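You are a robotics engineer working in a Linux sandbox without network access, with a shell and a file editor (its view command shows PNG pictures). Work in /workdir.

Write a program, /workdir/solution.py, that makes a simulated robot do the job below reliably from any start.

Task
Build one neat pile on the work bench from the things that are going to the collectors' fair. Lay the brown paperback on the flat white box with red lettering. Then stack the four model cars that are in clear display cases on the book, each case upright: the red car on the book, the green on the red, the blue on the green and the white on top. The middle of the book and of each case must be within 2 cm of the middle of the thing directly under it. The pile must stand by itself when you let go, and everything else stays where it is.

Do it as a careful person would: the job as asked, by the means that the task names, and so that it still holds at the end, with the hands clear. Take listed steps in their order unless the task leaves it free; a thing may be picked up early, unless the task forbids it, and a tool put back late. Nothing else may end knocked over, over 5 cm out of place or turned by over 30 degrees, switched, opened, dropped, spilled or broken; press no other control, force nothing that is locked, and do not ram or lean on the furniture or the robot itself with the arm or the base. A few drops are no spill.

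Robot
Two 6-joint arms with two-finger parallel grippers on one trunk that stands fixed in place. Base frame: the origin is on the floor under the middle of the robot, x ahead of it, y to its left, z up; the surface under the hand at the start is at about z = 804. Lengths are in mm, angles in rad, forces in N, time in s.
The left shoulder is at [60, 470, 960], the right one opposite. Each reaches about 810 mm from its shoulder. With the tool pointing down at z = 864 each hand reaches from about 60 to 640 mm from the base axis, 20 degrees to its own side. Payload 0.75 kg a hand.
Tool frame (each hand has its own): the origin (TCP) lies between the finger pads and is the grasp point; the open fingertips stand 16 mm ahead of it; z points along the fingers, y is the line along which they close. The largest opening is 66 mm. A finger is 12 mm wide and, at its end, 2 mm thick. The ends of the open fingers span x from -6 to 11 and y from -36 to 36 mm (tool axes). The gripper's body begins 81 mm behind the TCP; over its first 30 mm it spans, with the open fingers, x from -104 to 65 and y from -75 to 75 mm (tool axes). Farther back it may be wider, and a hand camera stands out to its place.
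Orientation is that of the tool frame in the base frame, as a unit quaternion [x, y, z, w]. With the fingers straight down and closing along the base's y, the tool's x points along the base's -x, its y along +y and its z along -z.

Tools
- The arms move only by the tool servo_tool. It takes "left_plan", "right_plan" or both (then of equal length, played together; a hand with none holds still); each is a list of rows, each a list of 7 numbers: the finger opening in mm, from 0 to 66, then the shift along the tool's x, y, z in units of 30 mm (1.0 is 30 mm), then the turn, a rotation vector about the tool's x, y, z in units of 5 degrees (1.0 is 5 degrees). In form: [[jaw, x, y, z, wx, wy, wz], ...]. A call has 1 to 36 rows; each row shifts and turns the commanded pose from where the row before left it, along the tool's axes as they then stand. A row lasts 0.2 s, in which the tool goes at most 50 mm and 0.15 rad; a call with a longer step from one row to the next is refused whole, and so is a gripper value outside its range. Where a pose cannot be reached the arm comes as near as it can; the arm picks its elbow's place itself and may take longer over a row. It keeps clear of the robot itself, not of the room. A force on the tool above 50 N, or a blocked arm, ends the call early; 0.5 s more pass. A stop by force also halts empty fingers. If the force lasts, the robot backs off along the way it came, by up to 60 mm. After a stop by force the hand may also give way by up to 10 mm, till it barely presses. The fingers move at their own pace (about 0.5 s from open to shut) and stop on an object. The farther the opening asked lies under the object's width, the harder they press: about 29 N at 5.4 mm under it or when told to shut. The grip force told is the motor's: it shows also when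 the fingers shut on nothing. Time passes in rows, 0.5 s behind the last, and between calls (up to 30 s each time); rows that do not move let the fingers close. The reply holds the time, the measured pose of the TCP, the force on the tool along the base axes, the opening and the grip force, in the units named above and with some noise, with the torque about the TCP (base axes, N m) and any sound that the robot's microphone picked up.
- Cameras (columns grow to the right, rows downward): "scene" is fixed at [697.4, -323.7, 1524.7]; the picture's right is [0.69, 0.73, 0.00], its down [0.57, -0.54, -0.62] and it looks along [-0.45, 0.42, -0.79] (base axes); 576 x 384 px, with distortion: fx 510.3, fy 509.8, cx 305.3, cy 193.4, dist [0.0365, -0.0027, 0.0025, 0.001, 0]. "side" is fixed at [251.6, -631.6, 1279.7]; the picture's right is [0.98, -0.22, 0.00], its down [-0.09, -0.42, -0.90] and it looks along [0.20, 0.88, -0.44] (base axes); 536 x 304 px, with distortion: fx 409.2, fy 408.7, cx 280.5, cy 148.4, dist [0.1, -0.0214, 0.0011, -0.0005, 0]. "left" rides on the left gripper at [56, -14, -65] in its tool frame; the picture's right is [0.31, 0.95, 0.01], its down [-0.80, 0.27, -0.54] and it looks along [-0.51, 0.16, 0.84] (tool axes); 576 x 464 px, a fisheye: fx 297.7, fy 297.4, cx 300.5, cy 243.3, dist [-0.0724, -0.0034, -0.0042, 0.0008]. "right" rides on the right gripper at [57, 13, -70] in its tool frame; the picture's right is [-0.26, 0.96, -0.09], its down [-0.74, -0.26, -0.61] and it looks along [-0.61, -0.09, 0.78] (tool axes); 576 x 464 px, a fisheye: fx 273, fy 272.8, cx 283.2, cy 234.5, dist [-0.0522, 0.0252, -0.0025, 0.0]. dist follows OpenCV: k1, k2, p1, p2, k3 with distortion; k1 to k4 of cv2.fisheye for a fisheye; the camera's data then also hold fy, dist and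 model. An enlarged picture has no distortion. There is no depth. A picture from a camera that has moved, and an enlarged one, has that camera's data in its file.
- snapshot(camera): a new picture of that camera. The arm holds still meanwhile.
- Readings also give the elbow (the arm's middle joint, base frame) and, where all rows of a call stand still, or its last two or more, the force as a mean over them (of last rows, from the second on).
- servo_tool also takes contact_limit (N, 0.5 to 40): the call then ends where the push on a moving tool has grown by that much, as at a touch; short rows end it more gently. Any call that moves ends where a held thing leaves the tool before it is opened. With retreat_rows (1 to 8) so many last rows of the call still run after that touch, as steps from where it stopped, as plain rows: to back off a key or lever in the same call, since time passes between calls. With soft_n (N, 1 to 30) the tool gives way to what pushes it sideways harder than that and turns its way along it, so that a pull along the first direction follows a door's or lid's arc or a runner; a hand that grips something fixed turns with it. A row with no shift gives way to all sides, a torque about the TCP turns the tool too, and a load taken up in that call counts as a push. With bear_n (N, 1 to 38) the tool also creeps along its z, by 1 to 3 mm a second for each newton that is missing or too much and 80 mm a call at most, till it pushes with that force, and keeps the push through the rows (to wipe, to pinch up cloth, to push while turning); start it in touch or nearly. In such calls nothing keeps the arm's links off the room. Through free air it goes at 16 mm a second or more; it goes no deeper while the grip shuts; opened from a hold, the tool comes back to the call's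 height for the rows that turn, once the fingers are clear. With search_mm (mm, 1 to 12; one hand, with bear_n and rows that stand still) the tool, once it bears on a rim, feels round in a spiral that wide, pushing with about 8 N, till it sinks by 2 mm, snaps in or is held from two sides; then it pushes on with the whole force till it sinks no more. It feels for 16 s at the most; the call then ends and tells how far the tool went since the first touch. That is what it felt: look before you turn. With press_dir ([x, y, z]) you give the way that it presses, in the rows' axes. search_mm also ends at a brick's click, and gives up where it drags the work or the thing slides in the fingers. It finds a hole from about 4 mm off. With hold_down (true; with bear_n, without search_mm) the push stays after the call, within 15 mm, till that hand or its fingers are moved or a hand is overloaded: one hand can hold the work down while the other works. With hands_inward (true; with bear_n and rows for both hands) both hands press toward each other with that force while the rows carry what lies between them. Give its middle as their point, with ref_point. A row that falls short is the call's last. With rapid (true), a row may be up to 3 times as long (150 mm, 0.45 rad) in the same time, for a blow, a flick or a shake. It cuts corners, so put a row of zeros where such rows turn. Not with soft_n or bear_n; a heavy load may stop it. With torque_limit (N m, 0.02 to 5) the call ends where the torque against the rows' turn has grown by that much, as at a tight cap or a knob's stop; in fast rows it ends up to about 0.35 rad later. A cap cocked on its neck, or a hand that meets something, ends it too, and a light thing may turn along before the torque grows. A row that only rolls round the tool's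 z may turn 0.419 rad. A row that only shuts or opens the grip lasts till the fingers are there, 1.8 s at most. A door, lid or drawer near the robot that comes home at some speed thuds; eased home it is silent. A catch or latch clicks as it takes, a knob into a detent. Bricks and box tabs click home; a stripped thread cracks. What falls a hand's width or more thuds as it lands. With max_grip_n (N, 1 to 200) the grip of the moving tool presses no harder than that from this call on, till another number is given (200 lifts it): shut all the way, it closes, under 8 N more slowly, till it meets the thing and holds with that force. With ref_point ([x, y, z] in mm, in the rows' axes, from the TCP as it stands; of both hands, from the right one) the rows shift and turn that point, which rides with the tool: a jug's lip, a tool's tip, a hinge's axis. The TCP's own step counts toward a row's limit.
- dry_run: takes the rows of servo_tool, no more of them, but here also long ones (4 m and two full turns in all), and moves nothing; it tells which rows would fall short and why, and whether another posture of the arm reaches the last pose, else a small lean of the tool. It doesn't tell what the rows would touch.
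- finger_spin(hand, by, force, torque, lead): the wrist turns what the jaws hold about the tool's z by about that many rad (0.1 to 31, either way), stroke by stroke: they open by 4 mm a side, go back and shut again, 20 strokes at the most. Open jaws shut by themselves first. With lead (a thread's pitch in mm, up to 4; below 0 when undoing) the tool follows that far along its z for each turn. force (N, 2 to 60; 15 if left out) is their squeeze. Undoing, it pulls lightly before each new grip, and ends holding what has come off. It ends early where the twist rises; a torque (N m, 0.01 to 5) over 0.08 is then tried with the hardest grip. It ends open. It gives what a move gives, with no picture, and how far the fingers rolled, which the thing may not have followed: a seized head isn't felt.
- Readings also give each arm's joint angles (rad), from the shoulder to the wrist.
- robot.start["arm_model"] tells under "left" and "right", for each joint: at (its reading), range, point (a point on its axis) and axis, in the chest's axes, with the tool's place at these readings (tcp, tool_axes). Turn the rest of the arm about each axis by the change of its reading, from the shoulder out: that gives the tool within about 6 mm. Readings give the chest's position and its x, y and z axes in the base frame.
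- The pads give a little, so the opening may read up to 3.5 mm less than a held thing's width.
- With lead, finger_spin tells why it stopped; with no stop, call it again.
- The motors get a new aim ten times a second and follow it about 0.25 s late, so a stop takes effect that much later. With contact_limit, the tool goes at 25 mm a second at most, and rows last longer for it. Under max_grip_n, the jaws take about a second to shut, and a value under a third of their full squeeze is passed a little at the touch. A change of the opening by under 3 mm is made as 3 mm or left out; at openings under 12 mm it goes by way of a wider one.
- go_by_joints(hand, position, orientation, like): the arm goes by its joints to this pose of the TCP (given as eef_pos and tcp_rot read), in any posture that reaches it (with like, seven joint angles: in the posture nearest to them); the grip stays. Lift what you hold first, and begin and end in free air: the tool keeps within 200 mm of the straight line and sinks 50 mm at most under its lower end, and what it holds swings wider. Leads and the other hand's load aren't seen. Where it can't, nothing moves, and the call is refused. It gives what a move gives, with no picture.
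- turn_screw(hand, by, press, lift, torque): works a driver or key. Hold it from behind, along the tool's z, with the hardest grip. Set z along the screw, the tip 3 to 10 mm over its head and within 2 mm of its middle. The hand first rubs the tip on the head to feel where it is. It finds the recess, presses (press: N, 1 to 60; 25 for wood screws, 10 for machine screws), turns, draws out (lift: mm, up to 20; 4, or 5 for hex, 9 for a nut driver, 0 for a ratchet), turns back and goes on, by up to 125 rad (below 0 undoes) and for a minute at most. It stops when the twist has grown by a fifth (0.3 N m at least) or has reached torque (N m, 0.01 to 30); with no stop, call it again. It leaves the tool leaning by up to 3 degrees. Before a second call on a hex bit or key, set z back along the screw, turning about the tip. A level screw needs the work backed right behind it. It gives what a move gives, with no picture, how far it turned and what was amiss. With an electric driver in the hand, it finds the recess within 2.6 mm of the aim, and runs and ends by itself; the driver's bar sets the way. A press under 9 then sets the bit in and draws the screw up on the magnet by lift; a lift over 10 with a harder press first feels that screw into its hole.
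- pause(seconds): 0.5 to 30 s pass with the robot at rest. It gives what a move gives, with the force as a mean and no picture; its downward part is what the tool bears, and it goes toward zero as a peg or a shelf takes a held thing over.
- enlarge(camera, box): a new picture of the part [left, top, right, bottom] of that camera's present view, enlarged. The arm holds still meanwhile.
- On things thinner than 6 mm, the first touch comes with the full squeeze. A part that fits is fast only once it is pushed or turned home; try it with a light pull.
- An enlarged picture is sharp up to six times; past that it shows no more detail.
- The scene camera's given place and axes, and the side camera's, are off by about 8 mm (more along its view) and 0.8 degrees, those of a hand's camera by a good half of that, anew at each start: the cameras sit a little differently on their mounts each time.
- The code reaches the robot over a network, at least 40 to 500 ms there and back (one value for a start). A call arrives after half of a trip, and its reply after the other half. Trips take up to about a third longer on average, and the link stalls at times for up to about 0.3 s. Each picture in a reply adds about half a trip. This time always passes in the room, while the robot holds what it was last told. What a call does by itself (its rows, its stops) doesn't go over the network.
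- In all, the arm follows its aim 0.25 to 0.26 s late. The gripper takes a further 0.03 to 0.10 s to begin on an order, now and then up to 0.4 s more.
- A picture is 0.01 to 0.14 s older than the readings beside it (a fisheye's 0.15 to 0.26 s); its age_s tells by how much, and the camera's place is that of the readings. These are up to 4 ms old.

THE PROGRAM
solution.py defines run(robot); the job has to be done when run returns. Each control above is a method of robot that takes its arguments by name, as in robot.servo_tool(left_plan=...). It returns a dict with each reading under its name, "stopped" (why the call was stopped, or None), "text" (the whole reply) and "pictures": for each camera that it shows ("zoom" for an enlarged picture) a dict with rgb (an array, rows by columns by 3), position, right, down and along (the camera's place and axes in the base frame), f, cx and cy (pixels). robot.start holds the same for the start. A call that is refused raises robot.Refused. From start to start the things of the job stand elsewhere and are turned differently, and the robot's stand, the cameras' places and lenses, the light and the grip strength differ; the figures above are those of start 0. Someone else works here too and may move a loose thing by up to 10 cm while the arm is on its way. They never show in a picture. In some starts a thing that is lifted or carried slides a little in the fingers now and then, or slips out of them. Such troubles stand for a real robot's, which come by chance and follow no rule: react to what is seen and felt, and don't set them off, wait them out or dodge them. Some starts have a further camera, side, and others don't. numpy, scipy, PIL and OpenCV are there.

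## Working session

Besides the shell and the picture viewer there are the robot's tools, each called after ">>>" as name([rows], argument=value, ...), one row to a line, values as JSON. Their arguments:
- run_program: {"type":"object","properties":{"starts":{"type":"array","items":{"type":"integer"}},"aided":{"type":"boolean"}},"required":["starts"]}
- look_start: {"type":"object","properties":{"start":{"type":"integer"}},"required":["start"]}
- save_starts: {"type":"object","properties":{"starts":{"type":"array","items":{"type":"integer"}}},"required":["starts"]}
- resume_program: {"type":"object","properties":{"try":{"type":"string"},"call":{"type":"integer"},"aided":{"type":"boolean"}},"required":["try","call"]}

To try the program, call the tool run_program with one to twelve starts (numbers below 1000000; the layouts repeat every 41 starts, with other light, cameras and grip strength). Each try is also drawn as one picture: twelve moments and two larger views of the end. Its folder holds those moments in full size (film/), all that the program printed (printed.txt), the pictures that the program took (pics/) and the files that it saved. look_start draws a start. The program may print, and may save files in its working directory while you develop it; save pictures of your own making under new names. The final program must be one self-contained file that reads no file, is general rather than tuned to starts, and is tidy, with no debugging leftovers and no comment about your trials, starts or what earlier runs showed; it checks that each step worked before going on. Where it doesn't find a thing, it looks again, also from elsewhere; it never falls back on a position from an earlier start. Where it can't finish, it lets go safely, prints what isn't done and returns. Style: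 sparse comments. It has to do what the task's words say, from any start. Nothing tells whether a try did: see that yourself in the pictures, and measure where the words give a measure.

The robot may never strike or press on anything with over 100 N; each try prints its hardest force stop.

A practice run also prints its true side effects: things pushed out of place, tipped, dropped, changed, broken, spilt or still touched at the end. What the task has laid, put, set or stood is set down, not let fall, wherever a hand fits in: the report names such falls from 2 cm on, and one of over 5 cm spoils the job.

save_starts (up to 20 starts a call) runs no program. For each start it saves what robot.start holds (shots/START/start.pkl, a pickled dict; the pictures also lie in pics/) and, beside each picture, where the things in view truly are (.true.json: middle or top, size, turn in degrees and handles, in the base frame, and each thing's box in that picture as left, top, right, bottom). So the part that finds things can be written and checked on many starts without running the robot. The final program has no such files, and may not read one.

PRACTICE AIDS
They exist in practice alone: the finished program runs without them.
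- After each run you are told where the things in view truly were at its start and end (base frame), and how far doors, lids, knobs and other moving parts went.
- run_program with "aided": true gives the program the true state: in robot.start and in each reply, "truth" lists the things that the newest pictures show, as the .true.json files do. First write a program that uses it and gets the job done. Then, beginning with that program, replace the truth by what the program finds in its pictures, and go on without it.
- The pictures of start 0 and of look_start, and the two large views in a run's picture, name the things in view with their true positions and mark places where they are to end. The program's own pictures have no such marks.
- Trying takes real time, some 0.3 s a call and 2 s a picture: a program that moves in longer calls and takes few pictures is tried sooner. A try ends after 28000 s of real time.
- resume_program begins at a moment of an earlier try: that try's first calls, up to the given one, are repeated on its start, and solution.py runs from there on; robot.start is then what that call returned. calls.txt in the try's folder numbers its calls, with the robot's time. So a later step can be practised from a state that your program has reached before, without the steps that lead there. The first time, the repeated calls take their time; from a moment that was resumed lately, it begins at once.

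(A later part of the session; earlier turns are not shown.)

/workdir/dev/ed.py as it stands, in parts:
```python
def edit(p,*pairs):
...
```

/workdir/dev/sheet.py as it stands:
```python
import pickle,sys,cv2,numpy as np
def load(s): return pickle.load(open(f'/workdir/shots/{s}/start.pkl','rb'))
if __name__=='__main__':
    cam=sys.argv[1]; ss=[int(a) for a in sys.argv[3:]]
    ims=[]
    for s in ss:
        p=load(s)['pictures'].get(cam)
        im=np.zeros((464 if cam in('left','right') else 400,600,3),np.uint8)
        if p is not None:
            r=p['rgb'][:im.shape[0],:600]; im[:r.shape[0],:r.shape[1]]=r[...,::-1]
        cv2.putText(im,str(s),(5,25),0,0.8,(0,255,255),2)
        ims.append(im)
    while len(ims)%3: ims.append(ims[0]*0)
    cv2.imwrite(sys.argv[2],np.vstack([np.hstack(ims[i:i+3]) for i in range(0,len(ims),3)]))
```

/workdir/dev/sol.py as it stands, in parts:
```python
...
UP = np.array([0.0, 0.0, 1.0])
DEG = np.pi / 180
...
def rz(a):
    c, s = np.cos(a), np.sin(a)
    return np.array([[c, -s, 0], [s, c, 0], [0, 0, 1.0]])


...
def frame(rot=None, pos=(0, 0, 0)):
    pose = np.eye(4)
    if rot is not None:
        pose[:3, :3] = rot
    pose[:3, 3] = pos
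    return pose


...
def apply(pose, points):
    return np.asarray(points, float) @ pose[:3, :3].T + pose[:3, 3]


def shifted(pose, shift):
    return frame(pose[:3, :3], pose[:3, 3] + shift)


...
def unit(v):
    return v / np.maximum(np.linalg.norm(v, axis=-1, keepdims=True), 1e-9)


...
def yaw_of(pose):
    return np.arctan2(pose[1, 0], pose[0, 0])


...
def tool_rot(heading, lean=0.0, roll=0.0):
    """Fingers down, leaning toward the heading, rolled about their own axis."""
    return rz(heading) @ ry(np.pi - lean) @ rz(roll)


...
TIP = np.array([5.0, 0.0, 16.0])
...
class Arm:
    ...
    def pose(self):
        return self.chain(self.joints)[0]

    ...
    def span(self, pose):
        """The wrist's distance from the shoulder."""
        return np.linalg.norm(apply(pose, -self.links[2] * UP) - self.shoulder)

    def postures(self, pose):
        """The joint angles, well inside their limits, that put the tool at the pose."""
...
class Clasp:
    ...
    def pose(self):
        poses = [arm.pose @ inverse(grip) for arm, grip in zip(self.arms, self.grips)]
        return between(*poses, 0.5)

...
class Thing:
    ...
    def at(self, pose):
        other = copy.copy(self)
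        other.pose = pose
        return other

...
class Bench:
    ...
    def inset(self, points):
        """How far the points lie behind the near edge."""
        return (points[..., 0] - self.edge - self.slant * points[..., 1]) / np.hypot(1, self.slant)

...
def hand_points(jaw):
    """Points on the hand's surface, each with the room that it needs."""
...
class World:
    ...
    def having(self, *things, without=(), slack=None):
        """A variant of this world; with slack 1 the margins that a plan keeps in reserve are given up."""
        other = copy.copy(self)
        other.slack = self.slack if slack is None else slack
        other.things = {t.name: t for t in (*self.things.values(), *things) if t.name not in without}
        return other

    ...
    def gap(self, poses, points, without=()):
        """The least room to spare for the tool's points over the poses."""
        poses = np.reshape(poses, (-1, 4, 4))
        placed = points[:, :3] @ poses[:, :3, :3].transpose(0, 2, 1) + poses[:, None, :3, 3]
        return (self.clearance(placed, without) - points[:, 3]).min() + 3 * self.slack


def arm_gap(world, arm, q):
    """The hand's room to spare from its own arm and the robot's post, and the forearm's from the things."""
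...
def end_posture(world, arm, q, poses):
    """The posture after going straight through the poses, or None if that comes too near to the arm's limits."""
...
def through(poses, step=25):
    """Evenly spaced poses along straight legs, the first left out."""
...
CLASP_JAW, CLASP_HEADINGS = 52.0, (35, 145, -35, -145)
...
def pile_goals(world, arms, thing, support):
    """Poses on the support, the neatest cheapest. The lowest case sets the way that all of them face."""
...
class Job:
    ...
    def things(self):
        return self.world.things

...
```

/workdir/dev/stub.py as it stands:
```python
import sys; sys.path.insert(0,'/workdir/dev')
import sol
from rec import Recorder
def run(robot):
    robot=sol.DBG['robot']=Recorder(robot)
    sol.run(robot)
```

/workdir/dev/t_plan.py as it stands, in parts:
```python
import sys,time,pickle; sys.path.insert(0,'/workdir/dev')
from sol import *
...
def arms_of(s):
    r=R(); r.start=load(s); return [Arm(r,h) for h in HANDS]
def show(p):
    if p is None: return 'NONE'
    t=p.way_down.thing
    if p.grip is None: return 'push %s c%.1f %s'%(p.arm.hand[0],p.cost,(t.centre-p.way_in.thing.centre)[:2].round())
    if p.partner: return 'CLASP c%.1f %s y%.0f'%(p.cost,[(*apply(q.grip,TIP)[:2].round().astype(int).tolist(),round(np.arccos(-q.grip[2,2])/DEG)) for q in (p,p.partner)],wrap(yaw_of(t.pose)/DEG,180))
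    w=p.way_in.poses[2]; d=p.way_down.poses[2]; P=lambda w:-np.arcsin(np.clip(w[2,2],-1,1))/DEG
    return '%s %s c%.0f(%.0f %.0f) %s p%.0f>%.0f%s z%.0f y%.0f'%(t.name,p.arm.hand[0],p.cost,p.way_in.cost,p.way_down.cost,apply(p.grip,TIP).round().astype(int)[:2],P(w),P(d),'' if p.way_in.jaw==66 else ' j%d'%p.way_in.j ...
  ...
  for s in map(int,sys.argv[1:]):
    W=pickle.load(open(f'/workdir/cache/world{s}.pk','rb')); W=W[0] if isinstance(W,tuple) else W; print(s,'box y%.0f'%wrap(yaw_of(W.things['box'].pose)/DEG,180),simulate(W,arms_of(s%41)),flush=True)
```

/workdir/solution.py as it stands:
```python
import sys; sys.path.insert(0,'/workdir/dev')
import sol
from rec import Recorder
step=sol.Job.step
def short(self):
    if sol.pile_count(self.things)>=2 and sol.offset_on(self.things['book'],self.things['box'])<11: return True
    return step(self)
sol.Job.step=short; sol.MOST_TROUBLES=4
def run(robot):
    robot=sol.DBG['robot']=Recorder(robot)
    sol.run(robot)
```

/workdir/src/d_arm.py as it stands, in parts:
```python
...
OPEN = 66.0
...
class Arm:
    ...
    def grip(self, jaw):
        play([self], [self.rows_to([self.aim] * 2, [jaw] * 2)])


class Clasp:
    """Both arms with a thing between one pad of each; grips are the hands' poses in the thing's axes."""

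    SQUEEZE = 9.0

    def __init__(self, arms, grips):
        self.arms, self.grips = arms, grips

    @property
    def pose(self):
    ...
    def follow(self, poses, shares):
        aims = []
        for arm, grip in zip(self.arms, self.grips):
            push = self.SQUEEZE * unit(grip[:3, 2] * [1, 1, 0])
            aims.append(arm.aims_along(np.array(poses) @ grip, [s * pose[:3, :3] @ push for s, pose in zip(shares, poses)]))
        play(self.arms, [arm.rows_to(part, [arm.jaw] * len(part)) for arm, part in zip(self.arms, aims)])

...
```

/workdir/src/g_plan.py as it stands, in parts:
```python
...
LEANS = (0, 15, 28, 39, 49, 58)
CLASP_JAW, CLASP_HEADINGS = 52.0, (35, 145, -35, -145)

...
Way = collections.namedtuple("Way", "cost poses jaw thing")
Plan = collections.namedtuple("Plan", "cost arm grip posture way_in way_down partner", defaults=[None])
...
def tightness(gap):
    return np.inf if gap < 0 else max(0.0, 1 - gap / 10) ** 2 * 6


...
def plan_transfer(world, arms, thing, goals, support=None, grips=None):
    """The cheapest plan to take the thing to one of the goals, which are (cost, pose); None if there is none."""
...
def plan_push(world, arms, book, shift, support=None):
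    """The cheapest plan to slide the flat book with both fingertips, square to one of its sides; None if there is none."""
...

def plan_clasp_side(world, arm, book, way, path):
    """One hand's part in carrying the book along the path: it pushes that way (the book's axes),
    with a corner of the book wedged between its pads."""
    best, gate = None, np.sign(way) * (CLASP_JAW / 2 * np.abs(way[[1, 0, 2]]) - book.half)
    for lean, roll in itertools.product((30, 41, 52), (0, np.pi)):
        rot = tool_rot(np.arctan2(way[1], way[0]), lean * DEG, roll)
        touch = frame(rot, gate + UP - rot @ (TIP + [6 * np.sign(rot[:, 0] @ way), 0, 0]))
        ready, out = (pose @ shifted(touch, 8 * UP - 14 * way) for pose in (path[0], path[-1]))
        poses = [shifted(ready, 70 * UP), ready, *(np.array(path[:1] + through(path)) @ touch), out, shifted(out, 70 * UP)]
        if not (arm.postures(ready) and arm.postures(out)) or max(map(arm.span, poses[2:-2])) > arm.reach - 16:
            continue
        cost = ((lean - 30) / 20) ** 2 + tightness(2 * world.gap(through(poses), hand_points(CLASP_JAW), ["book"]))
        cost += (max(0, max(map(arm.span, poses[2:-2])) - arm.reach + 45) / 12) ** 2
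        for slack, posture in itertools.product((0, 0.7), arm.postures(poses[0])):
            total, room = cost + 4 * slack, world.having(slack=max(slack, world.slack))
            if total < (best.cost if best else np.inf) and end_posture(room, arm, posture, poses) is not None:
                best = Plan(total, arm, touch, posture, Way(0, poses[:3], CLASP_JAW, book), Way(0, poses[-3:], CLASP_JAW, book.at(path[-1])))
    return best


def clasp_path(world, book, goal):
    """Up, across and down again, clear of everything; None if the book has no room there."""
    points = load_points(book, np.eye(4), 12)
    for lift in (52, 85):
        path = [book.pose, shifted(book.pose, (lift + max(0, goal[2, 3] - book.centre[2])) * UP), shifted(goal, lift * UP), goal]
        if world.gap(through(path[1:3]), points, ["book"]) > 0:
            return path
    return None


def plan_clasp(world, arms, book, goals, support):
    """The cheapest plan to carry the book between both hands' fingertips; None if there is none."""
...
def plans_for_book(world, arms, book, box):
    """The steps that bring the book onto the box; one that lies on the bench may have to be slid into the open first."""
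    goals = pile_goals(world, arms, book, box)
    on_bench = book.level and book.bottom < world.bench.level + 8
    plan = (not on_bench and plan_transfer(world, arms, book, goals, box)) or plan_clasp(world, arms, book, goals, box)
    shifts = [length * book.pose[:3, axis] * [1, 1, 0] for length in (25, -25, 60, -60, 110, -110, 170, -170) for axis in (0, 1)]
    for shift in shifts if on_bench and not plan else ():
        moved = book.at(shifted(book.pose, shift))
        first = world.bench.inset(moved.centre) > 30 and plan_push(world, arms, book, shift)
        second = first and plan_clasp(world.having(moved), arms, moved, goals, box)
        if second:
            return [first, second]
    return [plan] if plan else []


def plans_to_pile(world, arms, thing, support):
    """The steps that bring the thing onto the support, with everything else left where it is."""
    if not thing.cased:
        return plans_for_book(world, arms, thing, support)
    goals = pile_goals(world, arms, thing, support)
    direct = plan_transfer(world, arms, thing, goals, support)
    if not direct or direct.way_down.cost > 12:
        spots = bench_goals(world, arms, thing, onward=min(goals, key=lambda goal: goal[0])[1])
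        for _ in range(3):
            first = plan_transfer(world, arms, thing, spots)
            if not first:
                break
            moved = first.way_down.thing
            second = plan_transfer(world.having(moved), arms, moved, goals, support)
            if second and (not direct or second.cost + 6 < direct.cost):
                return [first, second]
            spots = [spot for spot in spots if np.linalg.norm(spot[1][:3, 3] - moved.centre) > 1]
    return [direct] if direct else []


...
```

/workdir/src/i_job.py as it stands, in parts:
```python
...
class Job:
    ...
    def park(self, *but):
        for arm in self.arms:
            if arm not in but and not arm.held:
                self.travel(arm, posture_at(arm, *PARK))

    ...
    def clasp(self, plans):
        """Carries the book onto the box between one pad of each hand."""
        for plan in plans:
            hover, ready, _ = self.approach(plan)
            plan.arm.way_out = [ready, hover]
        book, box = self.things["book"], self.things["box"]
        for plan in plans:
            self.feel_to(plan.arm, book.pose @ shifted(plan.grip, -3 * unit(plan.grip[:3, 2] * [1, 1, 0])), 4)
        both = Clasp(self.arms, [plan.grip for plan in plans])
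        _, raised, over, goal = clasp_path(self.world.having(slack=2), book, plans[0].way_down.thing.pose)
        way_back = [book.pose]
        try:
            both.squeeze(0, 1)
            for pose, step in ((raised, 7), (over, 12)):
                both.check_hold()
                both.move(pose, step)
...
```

```bash
cd /workdir && cat > dev/t_clasp3.py <<'E'
import sys,pickle; sys.path.insert(0,'/workdir/dev')
from t_plan import *
s=int(sys.argv[1]); W=pickle.load(open(f'/workdir/cache/world{s}.pk','rb')); W=W[0] if isinstance(W,tuple) else W; arms=arms_of(s%41)
book=W.things['book']; print(book.centre,yaw_of(book.pose)/DEG)
for h in (20,35,55,70,110,125,145,160,-20,-35,-55,-70,-110,-125,-145,-160):
  w=rz(h*DEG)[:,0]
  if book.pose[1,:3]@w>0: continue
  for arm,way in zip(arms,(w,-w)):
    gate=np.sign(way)*(CLASP_JAW/2*np.abs(way[[1,0,2]])-book.half); o=[]
    for lean,roll in itertools.product((18,30,41),(0,np.pi)):
        rot=tool_rot(np.arctan2(way[1],way[0]),lean*DEG,roll)
        touch=book.pose@frame(rot,gate+UP-rot@(TIP+[6*np.sign(rot[:,0]@way),0,0]))
        q=arm.postures(touch)
        o.append('%d%s:%s/%.0f'%(lean,'+' if rot[:,0]@way>0 else '-','%.0f'%arm_gap(W,arm,q[0]) if q else 'x%.0f'%arm.span(touch),W.gap(touch,hand_points(CLASP_JAW),['book'])))
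    print(h,'world %.0f'%(h+yaw_of(book.pose)/DEG),arm.hand[0],*o)
E
python dev/t_clasp3.py 57
```

```text
[325.7 150.1 807.2] 76.3482376050008
110 world 186 l 18-:33/-14 18+:32/-18 30-:24/-20 30+:23/-26 41-:12/-27 41+:15/-33
110 world 186 r 18-:35/6 18+:34/6 30-:37/3 30+:26/3 41-:38/-6 41+:16/-19
125 world 201 l 18-:37/-8 18+:36/-12 30-:30/-18 30+:29/-20 41-:23/-29 41+:22/-29
125 world 201 r 18-:40/6 18+:41/6 30-:46/3 30+:22/3 41-:47/-3 41+:9/-19
145 world 221 l 18-:40/-18 18+:41/-21 30-:36/-23 30+:37/-27 41-:32/-29 41+:31/-33
145 world 221 r 18-:46/6 18+:46/6 30-:53/3 30+:45/3 41-:55/2 41+:38/-19
160 world 236 l 18-:44/-22 18+:44/-24 30-:41/-25 30+:41/-28 41-:37/-31 41+:38/-35
160 world 236 r 18-:47/6 18+:48/6 30-:56/3 30+:56/3 41-:59/2 41+:60/-1
-110 world -34 l 18-:57/6 18+:58/6 30-:60/4 30+:53/4 41-:57/2 41+:43/-15
-110 world -34 r 18-:x620/-11 18+:x620/-14 30-:x620/-15 30+:x621/-19 41-:x624/-20 41+:x625/-25
-125 world -49 l 18-:58/6 18+:x271/6 30-:61/4 30+:51/4 41-:58/2 41+:x194/2
-125 world -49 r 18-:27/-15 18+:28/-18 30-:31/-18 30+:32/-22 41-:32/-23 41+:33/-24
-145 world -69 l 18-:57/6 18+:57/6 30-:58/4 30+:58/4 41-:56/2 41+:55/2
-145 world -69 r 18-:38/-12 18+:38/-13 30-:44/-14 30+:44/-12 41-:46/-13 41+:46/-15
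-160 world -84 l 18-:55/6 18+:55/6 30-:55/4 30+:55/4 41-:53/2 41+:53/2
-160 world -84 r 18-:43/-3 18+:44/-3 30-:50/-3 30+:51/-4 41-:53/-12 41+:53/-9
```

```bash
cd /workdir && cat > /tmp/e.py <<'E'
import sys; sys.path.insert(0,'/workdir/dev')
from ed import edit
edit('g_plan.py',
('def plan_clasp_side(','def clasp_path(','''def plan_clasp_side(world, arm, book, way, path):
    """One hand's part in carrying the book along the path: it faces that way (the book's axes),
    with a corner of the book wedged between its pads."""
    best, gate = None, np.sign(way) * (CLASP_JAW / 2 * np.abs(way[[1, 0, 2]]) - book.half)
    for lean, roll in itertools.product((30, 18, 41, 52), (0, np.pi)):
        rot = tool_rot(np.arctan2(way[1], way[0]), lean * DEG, roll)
        touch = frame(rot, gate + UP - rot @ (TIP + [6 if roll else -6, 0, 0]))
        ready, out = (pose @ shifted(touch, 8 * UP - 10 * np.sign(way)) for pose in (path[0], path[-1]))
        poses = [shifted(ready, 70 * UP), ready, *(np.array(path[:1] + through(path)) @ touch), out, shifted(out, 70 * UP)]
        spare = arm.reach - max(map(arm.span, poses[2:-2]))
        if (lean < 25 and not roll) or spare < 16 or not (arm.postures(ready) and arm.postures(out)):
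            continue
        cost = ((lean - 30) / 20) ** 2 + (max(0, 45 - spare) / 12) ** 2
        cost += tightness(2 * world.gap(through(poses), hand_points(CLASP_JAW), ["book"]))
        for slack, posture in itertools.product((0, 0.7), arm.postures(poses[0])):
            total, room = cost + 4 * slack, world.having(slack=max(slack, world.slack))
            if total < (best.cost if best else np.inf) and end_posture(room, arm, posture, poses) is not None:
                best = Plan(total, arm, touch, posture, Way(0, poses[:3], CLASP_JAW, book), Way(0, poses[-3:], OPEN, book.at(path[-1])))
    return best


'''),
('CLASP_JAW, CLASP_HEADINGS = 52.0, (35, 145, -35, -145)','CLASP_JAW, CLASP_HEADINGS = 52.0, (45, 135, -45, -135, 24, 156, -24, -156)'),
('''    plan = (not on_bench and plan_transfer(world''','def plans_to_pile','''    plan = not on_bench and plan_transfer(world, arms, book, goals, box)
    if plan:
        return [plan]
    routes = [[]]
    for pushes in routes:
        moved = pushes[-1].way_down.thing if pushes else book
        plan = plan_clasp(world.having(moved), arms, moved, goals, box)
        if plan:
            return pushes + [plan]
        for length, axis in itertools.product((25, -25, 60, -60, 110, -110, 170, -170), (0, 1)) if on_bench and len(pushes) < 2 else ():
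            shift = length * book.pose[:3, axis] * [1, 1, 0]
            if abs(unit(shift) @ (moved.centre - book.centre)) < 10 and world.bench.inset(moved.centre + shift) > 30:
                push = plan_push(world.having(moved), arms, moved, shift)
                routes += [pushes + [push]] if push else []
    return []


'''))
edit('d_arm.py',
('push = self.SQUEEZE * unit(grip[:3, 2] * [1, 1, 0])','push = self.SQUEEZE * unit(apply(grip, TIP) * [-1, -1, 0])'),
('Both arms with a thing between one pad of each;','Both arms with a thing wedged between them;'))
edit('i_job.py',
('"""Carries the book onto the box between one pad of each hand."""','"""Carries the book onto the box by two opposite corners, one in each hand."""'),
('shifted(plan.grip, -3 * unit(plan.grip[:3, 2] * [1, 1, 0])), 4)','shifted(plan.grip, np.sign(plan.grip[:3, 2]) * [-2, -2, 0]), 4)'),
('''            for arm in self.arms:
                out = shifted(arm.pose, 9 * UP - 9 * unit(arm.pose[:3, 2] * [1, 1, 0]))
''','''            for arm, grip in zip(self.arms, both.grips):
                out = shifted(arm.pose, 6 * UP + both.pose[:3, :3] @ (np.sign(grip[:3, 2]) * [-8, -8, 0]))
'''))
E
python /tmp/e.py && ./build.sh && time OMP_NUM_THREADS=1 python dev/t_plan.py 57 16 52
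```

```text
57 box y48 push l c4.4 [-24.   6.] | CLASP c6.0 [(84, 35, 30), (-85, -35, 18)] y-42 | red l c4(1 0) [-1  0] p75>75 z872 y-42 | green l c1(0 0) [-2  0] p62>62 z919 y-42 | blue r c0(0 0) [0 0] p90>90 z966 y-42 | white r c0(0 0) [1 0] p75>75 z1013 y-42
16 box y48 red l c23(16 1) [27  0] p75>75 j57 z824 y-45 | CLASP c9.6 [(83, 35, 30), (-84, -35, 18)] y-42 | red l c1(1 0) [1 0] p75>75 z875 y-42 | green r c1(1 0) [-2  0] p62>62 z922 y-42 | blue r c0(0 0) [0 0] p90>90 z969 y-42 | white r c0(0 0) [1 0] p75>75 z1016 y-42
52 box y-50 NONE 11s
real	0m19.475s
user	0m19.269s
sys	0m0.204s
```

```bash
cd /workdir && cat dev/t_map.py | head -30; python dev/t_map.py 52; python dev/t_clasp3.py 52
```

```text
from t_plan2 import *
def label(W):
    im=canvas(W)[::-1,::-1].copy(); H,Wd=im.shape[:2]
    for n,t in W.things.items():
        p=px(t.centre); cv2.putText(im,n[:3],(Wd-p[0]-18,H-p[1]+5),0,0.6,(0,0,200),1)
    return im
if __name__=='__main__':
    ims=[]
    for s in sys.argv[1:]:
        W=pickle.load(open(f'/workdir/cache/world{s}.pk','rb')); ims.append(label(W)[60:,100:-100])
        b=W.things['book']; print(s,'book',b.centre,round(yaw_of(b.pose)/DEG),b.pose[:3,2].round(2)*100,'box',W.things['box'].centre,round(yaw_of(W.things['box'].pose)/DEG),'edge',W.bench.edge,round(W.bench.slant,2))
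    grid(ims,2,(560,333))
52 book [385.8 220.4 809.3] 111 [ -0.  -1. 100.] box [334.4  66.9 813.3] 130 edge 262.0 -0.04
[385.8 220.4 809.3] 110.52777820735832
70 world 181 l 18-:23/3 18+:22/1 30-:6/-2 30+:9/-2 41-:x610/-2 41+:x616/-19
70 world 181 r 18-:x759/7 18+:x757/7 30-:x748/4 30+:x747/4 41-:x742/3 41+:x740/-6
110 world 221 l 18-:39/-7 18+:40/-12 30-:34/-18 30+:33/-19 41-:27/-28 41+:26/-26
110 world 221 r 18-:x624/1 18+:x615/-2 30-:46/-4 30+:46/-8 41-:54/-12 41+:53/-13
125 world 236 l 18-:42/-13 18+:42/-17 30-:38/-20 30+:39/-25 41-:34/-28 41+:33/-32
125 world 236 r 18-:x621/-2 18+:x611/-4 30-:48/-5 30+:49/-8 41-:56/-12 41+:57/-13
145 world 256 l 18-:47/-21 18+:47/-25 30-:45/-27 30+:45/-29 41-:41/-31 41+:42/-34
145 world 256 r 18-:x623/-5 18+:x613/-8 30-:47/-9 30+:49/-11 41-:55/-12 41+:56/-15
160 world 271 l 18-:50/-17 18+:50/-18 30-:49/-20 30+:49/-22 41-:47/-24 41+:47/-28
160 world 271 r 18-:x628/-7 18+:x620/-9 30-:42/-9 30+:44/-11 41-:51/-13 41+:51/-15
-125 world -14 l 18-:57/7 18+:57/7 30-:59/4 30+:56/4 41-:56/3 41+:47/-5
-125 world -14 r 18-:x772/6 18+:x775/5 30-:x787/-2 30+:x790/-6 41-:x801/-8 41+:x804/-16
-145 world -34 l 18-:58/7 18+:x258/7 30-:61/5 30+:37/5 41-:57/3 41+:x180/3
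-145 world -34 r 18-:x740/6 18+:x740/6 30-:x742/-9 30+:x742/1 41-:x745/-28 41+:x746/-17
-160 world -49 l 18-:58/7 18+:58/7 30-:59/5 30+:41/5 41-:57/3 41+:31/3
-160 world -49 r 18-:x717/6 18+:x715/6 30-:x708/-10 30+:x706/-3 41-:x702/-27 41+:x701/-16
```

View /workdir/view/a.png

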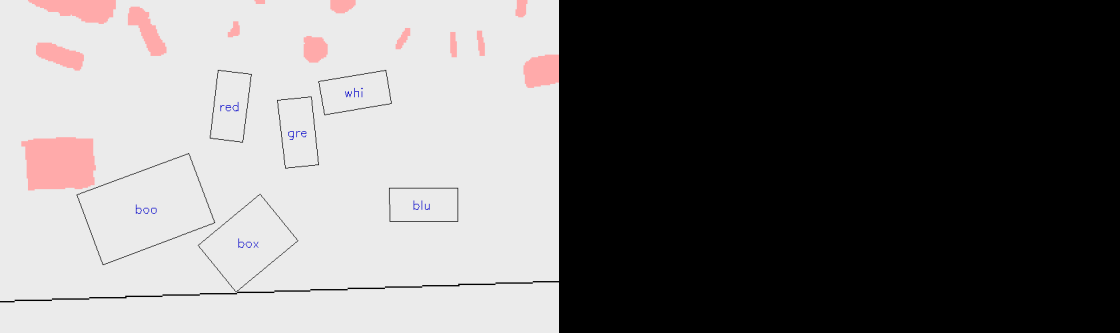

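```bash
cd /workdir && cat > /tmp/a.py <<'E'
import sys,pickle; sys.path.insert(0,'/workdir/dev')
from t_plan import *
for s in (52,57):
  W=pickle.load(open(f'/workdir/cache/world{s}.pk','rb')); W=W[0] if isinstance(W,tuple) else W; arms=arms_of(s%41)
  book,box=W.things['book'],W.things['box']; goals=pile_goals(W,arms,book,box)
  for length,axis in itertools.product((25,-25,60,-60,85,-85,110,-110),(0,1)):
    shift=length*book.pose[:3,axis]*[1,1,0]; moved=book.at(shifted(book.pose,shift))
    if W.bench.inset(moved.centre)<15: continue
    p=plan_push(W,arms,book,shift); t=time.time()
    over=-W.bench.inset(moved.corners).min()
    print(s,shift.round(),'inset %.0f over %.0f'%(W.bench.inset(moved.centre),over),show(p),'|',show(plan_transfer(W.having(moved),arms,moved,goals,box)) if over>15 else '','|',show(plan_clasp(W.having(moved),arms,moved,goals,box)),'%.0fs'%(time.time()-t))
E
OMP_NUM_THREADS=1 python /tmp/a.py
```

```text
52 [-9. 23.  0.] inset 124 over -42 push l c0.4 [-9. 23.] |  | NONE 1s
52 [-23.  -9.  -0.] inset 108 over -27 NONE |  | NONE 1s
52 [  9. -23.  -0.] inset 140 over -58 push l c0.0 [  9. -23.] |  | NONE 1s
52 [23.  9.  0.] inset 155 over -74 NONE |  | NONE 1s
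52 [-21.  56.   0.] inset 113 over -31 push l c0.4 [-21.  56.] |  | NONE 1s
52 [-56. -21.  -0.] inset 75 over 7 NONE |  | NONE 1s
52 [ 21. -56.  -0.] inset 151 over -69 NONE |  | NONE 1s
52 [56. 21.  0.] inset 189 over -107 NONE |  | NONE 2s
52 [-30.  80.   0.] inset 105 over -23 push l c0.4 [-30.  80.] |  | NONE 1s
52 [-80. -30.  -0.] inset 51 over 30 NONE | NONE | NONE 11s
52 [ 30. -80.  -0.] inset 159 over -77 NONE |  | NONE 2s
52 [80. 30.  0.] inset 212 over -131 NONE |  | NONE 1s
52 [-39. 103.   0.] inset 97 over -16 push l c0.4 [-39. 103.] |  | NONE 1s
52 [-103.  -39.   -0.] inset 27 over 54 NONE | NONE | NONE 11s
52 [  39. -103.   -0.] inset 166 over -85 NONE |  | NONE 2s
52 [103.  39.   0.] inset 236 over -155 NONE |  | NONE 1s
57 [ 6. 24.  0.] inset 94 over -19 NONE |  | NONE 1s
57 [-24.   6.  -0.] inset 64 over 11 push l c4.4 [-24.   6.] |  | CLASP c6.0 [(84, 35, 30), (-85, -35, 18)] y-42 0s
57 [ -6. -24.  -0.] inset 83 over -7 push l c2.7 [ -6. -24.] |  | NONE 1s
57 [24. -6.  0.] inset 113 over -37 NONE |  | NONE 1s
57 [14. 58.  0.] inset 102 over -27 NONE |  | NONE 1s
57 [-58.  14.  -0.] inset 30 over 45 push l c4.4 [-58.  14.] | NONE | CLASP c5.9 [(84, 35, 30), (-85, -35, 18)] y-42 10s
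57 [-14. -58.  -0.] inset 75 over 1 NONE |  | NONE 1s
57 [ 58. -14.   0.] inset 147 over -71 NONE |  | NONE 1s
57 [20. 83.  0.] inset 108 over -32 NONE |  | NONE 1s
57 [-20. -83.  -0.] inset 69 over 6 NONE |  | CLASP c19.0 [(76, -42, 18), (-75, 42, 30)] y78 1s
57 [ 83. -20.   0.] inset 171 over -96 NONE |  | NONE 1s
57 [ 26. 107.   0.] inset 114 over -38 NONE |  | CLASP c21.4 [(83, -35, 41), (-83, 35, 41)] y-72 1s
57 [ -26. -107.   -0.] inset 63 over 12 NONE |  | NONE 1s
57 [107. -26.   0.] inset 196 over -120 NONE |  | NONE 1s
```

```bash
cd /workdir && cp dev/stub.py solution.py && df -h /workdir | tail -1 && free -m | head -2
```

```text
/dev/vda        252G  6.1G   76G   8% /
               total        used        free      shared  buff/cache   available
Mem:            3984         349        3277          13         589        3634
```

>>> run_program(starts=[57,16,18,25,26,29])

```text
start 57: the program ran to its end; ended at 1432 s after 1035 calls; force stops 0; side effects: none; picture: runs/025_start57/film.png
truly, at the start (base frame, mm): paperback middle [319.0, 150.0, 813.0], turned 167.0 degrees; document box middle [307.0, -52.0, 817.0], turned 48.0 degrees; cased model car middle [424.0, 75.0, 826.0], turned 16.0 degrees; cased model car middle [459.0, -1.0, 826.0], turned -3.0 degrees; cased model car middle [329.0, -391.0, 826.0], turned -104.0 degrees; cased model car middle [394.0, -193.0, 826.0], turned -89.0 degrees; flat rechargeable battery middle [531.0, -306.0, 810.0], turned -62.0 degrees; parts box middle [432.0, 239.0, 827.0], turned -91.0 degrees; paint jar cap middle [601.0, -148.0, 843.0], turned -125.0 degrees; flat rechargeable battery middle [556.0, -373.0, 810.0], turned 19.0 degrees; paint jar cap middle [579.0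, -83.0, 843.0], turned -100.0 degrees; dull fastback body shell middle [529.0, 179.0, 811.0], turned -30.0 degrees; paint jar middle [601.0, -148.0, 819.0], turned -125.0 degrees; resin window mould middle [514.0, -464.0, 809.0], turned -132.0 degrees; paint jar middle [579.0, -83.0, 819.0], turned -100.0 degrees; paint jar cap middle [657.0, -273.0, 843.0], turned -88.0 degrees
truly, at the end (base frame, mm): paperback middle [327.0, 113.0, 813.0], turned -98.0 degrees; document box middle [307.0, -52.0, 817.0], turned 48.0 degrees; cased model car middle [490.0, 96.0, 826.0], turned 16.0 degrees; cased model car middle [459.0, -1.0, 826.0], turned -3.0 degrees; cased model car middle [329.0, -391.0, 826.0], turned -104.0 degrees; cased model car middle [394.0, -193.0, 826.0], turned -89.0 degrees; resin window mould middle [514.0, -464.0, 809.0], turned -132.0 degrees; parts box middle [454.0, 243.0, 827.0], turned -77.0 degrees; rear wheels middle [548.0, 433.0, 820.0], turned to -0.0 degrees (shut 0.0, open 360.0); rebuilt sedan middle [561.0, 414.0, 814.0], turned -57.0 degrees; flat rechargeable battery middle [556.0, -373.0, 810.0], turned 19.0 degrees; flat rechargeable battery middle [531.0, -306.0, 810.0], turned -62.0 degrees; resin window mould middle [549.0, -589.0, 809.0], turned -86.0 degrees
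truly, parts that move: front wheels turns from 0 (shut) to 360 (open) degrees: -0 at the start, -0 to -0 on the way, -0 at the end; rear wheels turns from 0 (shut) to 360 (open) degrees: -0 at the start, -0 to -0 on the way, -0 at the end; front wheels turns from 0 (shut) to 360 (open) degrees: -0 at the start, -0 to -0 on the way, -0 at the end; front wheels turns from 0 (shut) to 360 (open) degrees: -0 at the start, -0 to -0 on the way, -0 at the end; rear wheels turns from 0 (shut) to 360 (open) degrees: -0 at the start, -0 to -0 on the way, -0 at the end; rear wheels turns from 0 (shut) to 360 (open) degrees: -0 at the start, -0 to -0 on the way, -0 at the end; battery contact spring slides from 0 (shut) to 2 (open) mm: -0 at the start, -0 to -0 on the way, -0 at the end; press lever turns from 0 (shut) to 85 (open) degrees: -0 at the start, -0 to -0 on the way, -0 at the end
the book is not where it should be
the book is not between the fingers
the book is not where it should be
the book is not where it should be
the book is not where it should be
the book is not between the fingers
the book is not where it should be
the book is not where it should be
the book is not where it should be
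the book is not where it should be
Not done (the book is not where it should be). Not on the pile: book, red, green, blue, white

start 16: the program ran to its end; ended at 413 s after 327 calls; force stops 0; side effects: none; picture: runs/025_start16/film.png
truly, at the start (base frame, mm): paperback middle [317.0, 160.0, 813.0], turned 168.0 degrees; document box middle [307.0, -52.0, 817.0], turned 48.0 degrees; cased model car middle [456.0, 55.0, 826.0], turned -10.0 degrees; cased model car middle [458.0, -1.0, 826.0], turned -3.0 degrees; cased model car middle [329.0, -391.0, 826.0], turned -104.0 degrees; cased model car middle [394.0, -193.0, 826.0], turned -89.0 degrees; parts box middle [432.0, 239.0, 827.0], turned -91.0 degrees; dull fastback body shell middle [529.0, 179.0, 811.0], turned -30.0 degrees; paint jar cap middle [579.0, -83.0, 843.0], turned -100.0 degrees; paint jar middle [579.0, -83.0, 819.0], turned -100.0 degrees; dull van body shell middle [618.0, 5.0, 816.0], turned -56.0 degrees; paint jar cap middle [601.0, -148.0, 843.0], turned -125.0 degrees; paint jar middle [601.0, -148.0, 819.0], turned -125.0 degrees; wheel axle middle [666.0, 229.0, 811.0], turned -74.0 degrees; wheel axle middle [664.0, 248.0, 811.0], turned -74.0 degrees; wheel axle middle [655.0, 266.0, 811.0], turned -74.0 degrees
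truly, at the end (base frame, mm): paperback middle [302.0, -53.0, 843.0], turned -85.0 degrees; document box middle [306.0, -52.0, 817.0], turned 50.0 degrees; cased model car middle [303.0, -52.0, 878.0], turned 141.0 degrees; cased model car middle [305.0, -52.0, 925.0], turned 141.0 degrees; cased model car middle [306.0, -51.0, 972.0], turned 140.0 degrees; cased model car middle [304.0, -53.0, 1019.0], turned -40.0 degrees; resin window mould middle [514.0, -464.0, 809.0], turned -132.0 degrees; parts box middle [432.0, 239.0, 827.0], turned -91.0 degrees; rebuilt sedan middle [561.0, 414.0, 814.0], turned -57.0 degrees; flat rechargeable battery middle [556.0, -373.0, 810.0], turned 19.0 degrees; flat rechargeable battery middle [531.0, -306.0, 810.0], turned -62.0 degrees; resin window mould middle [549.0, -589.0, 809.0], turned -86.0 degrees
truly, parts that move: rear wheels turns from 0 (shut) to 360 (open) degrees: -0 at the start, -0 to -0 on the way, -0 at the end; front wheels turns from 0 (shut) to 360 (open) degrees: -0 at the start, -0 to -0 on the way, -0 at the end; front wheels turns from 0 (shut) to 360 (open) degrees: -0 at the start, -0 to -0 on the way, -0 at the end; rear wheels turns from 0 (shut) to 360 (open) degrees: -0 at the start, -0 to -0 on the way, -0 at the end; front wheels turns from 0 (shut) to 360 (open) degrees: -0 at the start, -0 to -0 on the way, -0 at the end; rear wheels turns from 0 (shut) to 360 (open) degrees: -0 at the start, -0 to -0 on the way, -0 at the end; battery contact spring slides from 0 (shut) to 2 (open) mm: -0 at the start, -0 to -0 on the way, -0 at the end

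start 18: the program ran to its end; ended at 497 s after 361 calls; force stops 0; side effects: none; picture: runs/025_start18/film.png
truly, at the start (base frame, mm): paperback middle [454.0, 313.0, 856.0], turned -85.0 degrees; document box middle [342.0, 54.0, 808.0], turned 129.0 degrees; cased model car middle [517.0, 207.0, 816.0], turned 18.0 degrees; cased model car middle [637.0, 104.0, 816.0], turned 18.0 degrees; cased model car middle [369.0, -119.0, 816.0], turned -86.0 degrees; cased model car middle [474.0, -25.0, 816.0], turned -69.0 degrees; parts box middle [454.0, 312.0, 819.0], turned -85.0 degrees; rebuilt sedan middle [526.0, 430.0, 804.0], turned -86.0 degrees; dull fastback body shell middle [580.0, 328.0, 801.0], turned -47.0 degrees; dull van body shell middle [631.0, 218.0, 807.0], turned -86.0 degrees
truly, at the end (base frame, mm): paperback middle [454.0, 313.0, 856.0], turned -85.0 degrees; document box middle [342.0, 54.0, 808.0], turned 129.0 degrees; cased model car middle [517.0, 207.0, 816.0], turned 18.0 degrees; cased model car middle [639.0, 104.0, 816.0], turned 18.0 degrees; cased model car middle [369.0, -119.0, 816.0], turned -86.0 degrees; cased model car middle [474.0, -25.0, 816.0], turned -69.0 degrees; parts box middle [454.0, 312.0, 819.0], turned -85.0 degrees; rear wheels middle [524.0, 454.0, 810.0], turned to -0.0 degrees (shut 0.0, open 360.0); rebuilt sedan middle [526.0, 430.0, 804.0], turned -86.0 degrees; front wheels middle [527.0, 407.0, 810.0], turned to -0.0 degrees (shut 0.0, open 360.0)
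truly, parts that move: rear wheels turns from 0 (shut) to 360 (open) degrees: -0 at the start, -0 to -0 on the way, -0 at the end; front wheels turns from 0 (shut) to 360 (open) degrees: -0 at the start, -0 to -0 on the way, -0 at the end; rear wheels turns from 0 (shut) to 360 (open) degrees: -0 at the start, -0 to -0 on the way, -0 at the end; rear wheels turns from 0 (shut) to 360 (open) degrees: -0 at the start, -0 to -0 on the way, -0 at the end; front wheels turns from 0 (shut) to 360 (open) degrees: -0 at the start, -0 to -0 on the way, -0 at the end; front wheels turns from 0 (shut) to 360 (open) degrees: -0 at the start, -0 to -0 on the way, -0 at the end; sealer switch turns from -12 (shut) to 12 (open) degrees: -12 at the start, -12 to -12 on the way, -12 at the end; battery contact spring slides from 0 (shut) to 2 (open) mm: -0 at the start, -0 to -0 on the way, -0 at the end
the left arm cannot follow its path
the left arm cannot follow its path
the left arm cannot follow its path
the left arm cannot follow its path
Not done (the left arm cannot follow its path). Not on the pile: book, red, green, blue, white

start 25: the program ran to its end; ended at 521 s after 365 calls; force stops 0; side effects: none; picture: runs/025_start25/film.png
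truly, at the start (base frame, mm): paperback middle [426.0, 275.0, 865.0], turned -88.0 degrees; document box middle [340.0, -37.0, 821.0], turned 135.0 degrees; cased model car middle [506.0, 48.0, 830.0], turned -9.0 degrees; cased model car middle [503.0, -142.0, 830.0], turned -6.0 degrees; cased model car middle [353.0, -265.0, 830.0], turned -85.0 degrees; cased model car middle [455.0, -307.0, 830.0], turned -92.0 degrees; flat rechargeable battery middle [554.0, -261.0, 814.0], turned -34.0 degrees; parts box middle [426.0, 274.0, 830.0], turned -88.0 degrees; paint jar cap middle [616.0, -174.0, 847.0], turned -82.0 degrees; paint jar middle [616.0, -174.0, 823.0], turned -82.0 degrees; paint jar cap middle [634.0, -117.0, 847.0], turned -114.0 degrees; paint jar middle [634.0, -117.0, 823.0], turned -114.0 degrees; flat rechargeable battery middle [606.0, -310.0, 814.0], turned 3.0 degrees; dull fastback body shell middle [530.0, 284.0, 815.0], turned -104.0 degrees; paint jar cap middle [647.0, -42.0, 847.0], turned -137.0 degrees; flat rechargeable battery middle [608.0, -350.0, 814.0], turned 9.0 degrees
truly, at the end (base frame, mm): paperback middle [336.0, -34.0, 847.0], turned -45.0 degrees; document box middle [340.0, -37.0, 821.0], turned 135.0 degrees; cased model car middle [336.0, -34.0, 882.0], turned -45.0 degrees; cased model car middle [337.0, -31.0, 929.0], turned -45.0 degrees; cased model car middle [337.0, -30.0, 976.0], turned -44.0 degrees; cased model car middle [336.0, -29.0, 1023.0], turned -44.0 degrees; front wheels middle [492.0, 389.0, 824.0], turned to -0.0 degrees (shut 0.0, open 360.0); parts box middle [426.0, 274.0, 830.0], turned -88.0 degrees; rebuilt sedan middle [505.0, 408.0, 818.0], turned -125.0 degrees; rear wheels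 middle [519.0, 427.0, 824.0], turned to -0.0 degrees (shut 0.0, open 360.0); resin window mould middle [544.0, -469.0, 813.0], turned -133.0 degrees; front wheels middle [589.0, 507.0, 822.0], turned to -0.0 degrees (shut 0.0, open 360.0); dull fastback body shell middle [530.0, 284.0, 815.0], turned -104.0 degrees; rear wheels middle [584.0, 552.0, 822.0], turned to -0.0 degrees (shut 0.0, open 360.0); rebuilt coupe middle [587.0, 530.0, 817.0], turned -84.0 degrees; scrap sedan middle [532.0, 678.0, 818.0], turned -98.0 degrees
truly, parts that move: front wheels turns from 0 (shut) to 360 (open) degrees: -0 at the start, -0 to -0 on the way, -0 at the end; rear wheels turns from 0 (shut) to 360 (open) degrees: -0 at the start, -0 to -0 on the way, -0 at the end; front wheels turns from 0 (shut) to 360 (open) degrees: -0 at the start, -0 to -0 on the way, -0 at the end; rear wheels turns from 0 (shut) to 360 (open) degrees: -0 at the start, -0 to -0 on the way, -0 at the end; front wheels turns from 0 (shut) to 360 (open) degrees: -0 at the start, -0 to -0 on the way, -0 at the end; rear wheels turns from 0 (shut) to 360 (open) degrees: -0 at the start, -0 to -0 on the way, -0 at the end; buffer switch turns from -12 (shut) to 12 (open) degrees: -12 at the start, -12 to -12 on the way, -12 at the end; battery contact spring slides from 0 (shut) to 2 (open) mm: -0 at the start, -0 to -0 on the way, -0 at the end
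the blue is not where it should be

start 26: the program ran to its end; ended at 383 s after 286 calls; force stops 0; side effects: none; picture: runs/025_start26/film.png
truly, at the start (base frame, mm): paperback middle [437.0, 288.0, 854.0], turned -89.0 degrees; document box middle [326.0, -33.0, 806.0], turned -124.0 degrees; cased model car middle [465.0, 88.0, 814.0], turned 19.0 degrees; cased model car middle [466.0, -105.0, 814.0], turned 16.0 degrees; cased model car middle [285.0, -202.0, 814.0], turned -102.0 degrees; cased model car middle [382.0, -252.0, 814.0], turned -86.0 degrees; parts box middle [438.0, 287.0, 817.0], turned -89.0 degrees; paint jar cap middle [568.0, -94.0, 831.0], turned -64.0 degrees; paint jar middle [568.0, -94.0, 808.0], turned -64.0 degrees; dull fastback body shell middle [551.0, 249.0, 799.0], turned -81.0 degrees; flat rechargeable battery middle [541.0, -278.0, 798.0], turned -30.0 degrees; flat rechargeable battery middle [586.0, -229.0, 798.0], turned -7.0 degrees; paint jar cap middle [653.0, -203.0, 831.0], turned -35.0 degrees; dull van body shell middle [659.0, 95.0, 805.0], turned -148.0 degrees; paint jar middle [653.0, -203.0, 808.0], turned -35.0 degrees; paint jar cap middle [692.0, -79.0, 831.0], turned -102.0 degrees
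truly, at the end (base frame, mm): paperback middle [328.0, -29.0, 832.0], turned -101.0 degrees; document box middle [326.0, -33.0, 806.0], turned -124.0 degrees; cased model car middle [328.0, -28.0, 866.0], turned -124.0 degrees; cased model car middle [328.0, -28.0, 913.0], turned 55.0 degrees; cased model car middle [329.0, -26.0, 960.0], turned -124.0 degrees; cased model car middle [328.0, -28.0, 1007.0], turned -124.0 degrees; parts box middle [438.0, 287.0, 817.0], turned -89.0 degrees; rear wheels middle [519.0, 494.0, 808.0], turned to -0.0 degrees (shut 0.0, open 360.0); rebuilt sedan middle [529.0, 473.0, 802.0], turned -65.0 degrees; front wheels middle [539.0, 451.0, 808.0], turned to -0.0 degrees (shut 0.0, open 360.0); resin window mould middle [568.0, -441.0, 798.0], turned -89.0 degrees
truly, parts that move: rear wheels turns from 0 (shut) to 360 (open) degrees: -0 at the start, -0 to -0 on the way, -0 at the end; front wheels turns from 0 (shut) to 360 (open) degrees: -0 at the start, -0 to -0 on the way, -0 at the end; front wheels turns from 0 (shut) to 360 (open) degrees: -0 at the start, -0 to -0 on the way, -0 at the end; rear wheels turns from 0 (shut) to 360 (open) degrees: -0 at the start, -0 to -0 on the way, -0 at the end; front wheels turns from 0 (shut) to 360 (open) degrees: -0 at the start, -0 to -0 on the way, -0 at the end; rear wheels turns from 0 (shut) to 360 (open) degrees: -0 at the start, -0 to -0 on the way, -0 at the end; press lever turns from 0 (shut) to 85 (open) degrees: -0 at the start, -0 to -0 on the way, -0 at the end; buffer switch turns from -12 (shut) to 12 (open) degrees: -12 at the start, -12 to -12 on the way, -12 at the end

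start 29: the program ran to its end; ended at 464 s after 355 calls; force stops 0; side effects: parts box was pushed out of place; picture: runs/025_start29/film.png
truly, at the start (base frame, mm): paperback middle [455.0, 237.0, 869.0], turned -94.0 degrees; document box middle [320.0, 40.0, 822.0], turned 109.0 degrees; cased model car middle [499.0, -140.0, 830.0], turned -2.0 degrees; cased model car middle [443.0, -56.0, 830.0], turned 13.0 degrees; cased model car middle [285.0, -363.0, 830.0], turned -92.0 degrees; cased model car middle [400.0, -223.0, 830.0], turned -83.0 degrees; parts box middle [455.0, 236.0, 833.0], turned -94.0 degrees; dull fastback body shell middle [557.0, 123.0, 815.0], turned -67.0 degrees; dull van body shell middle [600.0, 26.0, 821.0], turned -95.0 degrees; paint jar cap middle [613.0, -122.0, 847.0], turned -71.0 degrees; paint jar middle [613.0, -122.0, 824.0], turned -71.0 degrees; paint jar cap middle [587.0, -195.0, 847.0], turned -72.0 degrees; polishing compound bar middle [650.0, -66.0, 819.0], turned -15.0 degrees; paint jar middle [587.0, -195.0, 824.0], turned -72.0 degrees; rebuilt sedan middle [590.0, 334.0, 818.0], turned -96.0 degrees; wheel axle middle [705.0, 173.0, 815.0], turned -143.0 degrees
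truly, at the end (base frame, mm): paperback middle [321.0, 35.0, 848.0], turned 102.0 degrees; document box middle [320.0, 40.0, 822.0], turned 109.0 degrees; cased model car middle [324.0, 34.0, 882.0], turned 108.0 degrees; cased model car middle [320.0, 34.0, 929.0], turned 107.0 degrees; cased model car middle [322.0, 32.0, 976.0], turned -73.0 degrees; cased model car middle [322.0, 34.0, 1023.0], turned -74.0 degrees; resin window mould middle [479.0, -568.0, 814.0], turned -104.0 degrees; resin window mould middle [512.0, -476.0, 814.0], turned -73.0 degrees; parts box middle [405.0, 157.0, 833.0], turned -73.0 degrees
truly, parts that move: rear wheels turns from 0 (shut) to 360 (open) degrees: -0 at the start, -0 to -0 on the way, -0 at the end; front wheels turns from 0 (shut) to 360 (open) degrees: -0 at the start, -0 to -0 on the way, -0 at the end; front wheels turns from 0 (shut) to 360 (open) degrees: -0 at the start, -0 to -0 on the way, -0 at the end; rear wheels turns from 0 (shut) to 360 (open) degrees: -0 at the start, -0 to -0 on the way, -0 at the end; front wheels turns from 0 (shut) to 360 (open) degrees: -0 at the start, -0 to -0 on the way, -0 at the end; rear wheels turns from 0 (shut) to 360 (open) degrees: -0 at the start, -0 to -0 on the way, -0 at the end; battery contact spring slides from 0 (shut) to 2 (open) mm: -0 at the start, -0 to -0 on the way, -0 at the end; press lever turns from 0 (shut) to 85 (open) degrees: -0 at the start, -0 to -0 on the way, -0 at the end
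the blue is not where it should be
```

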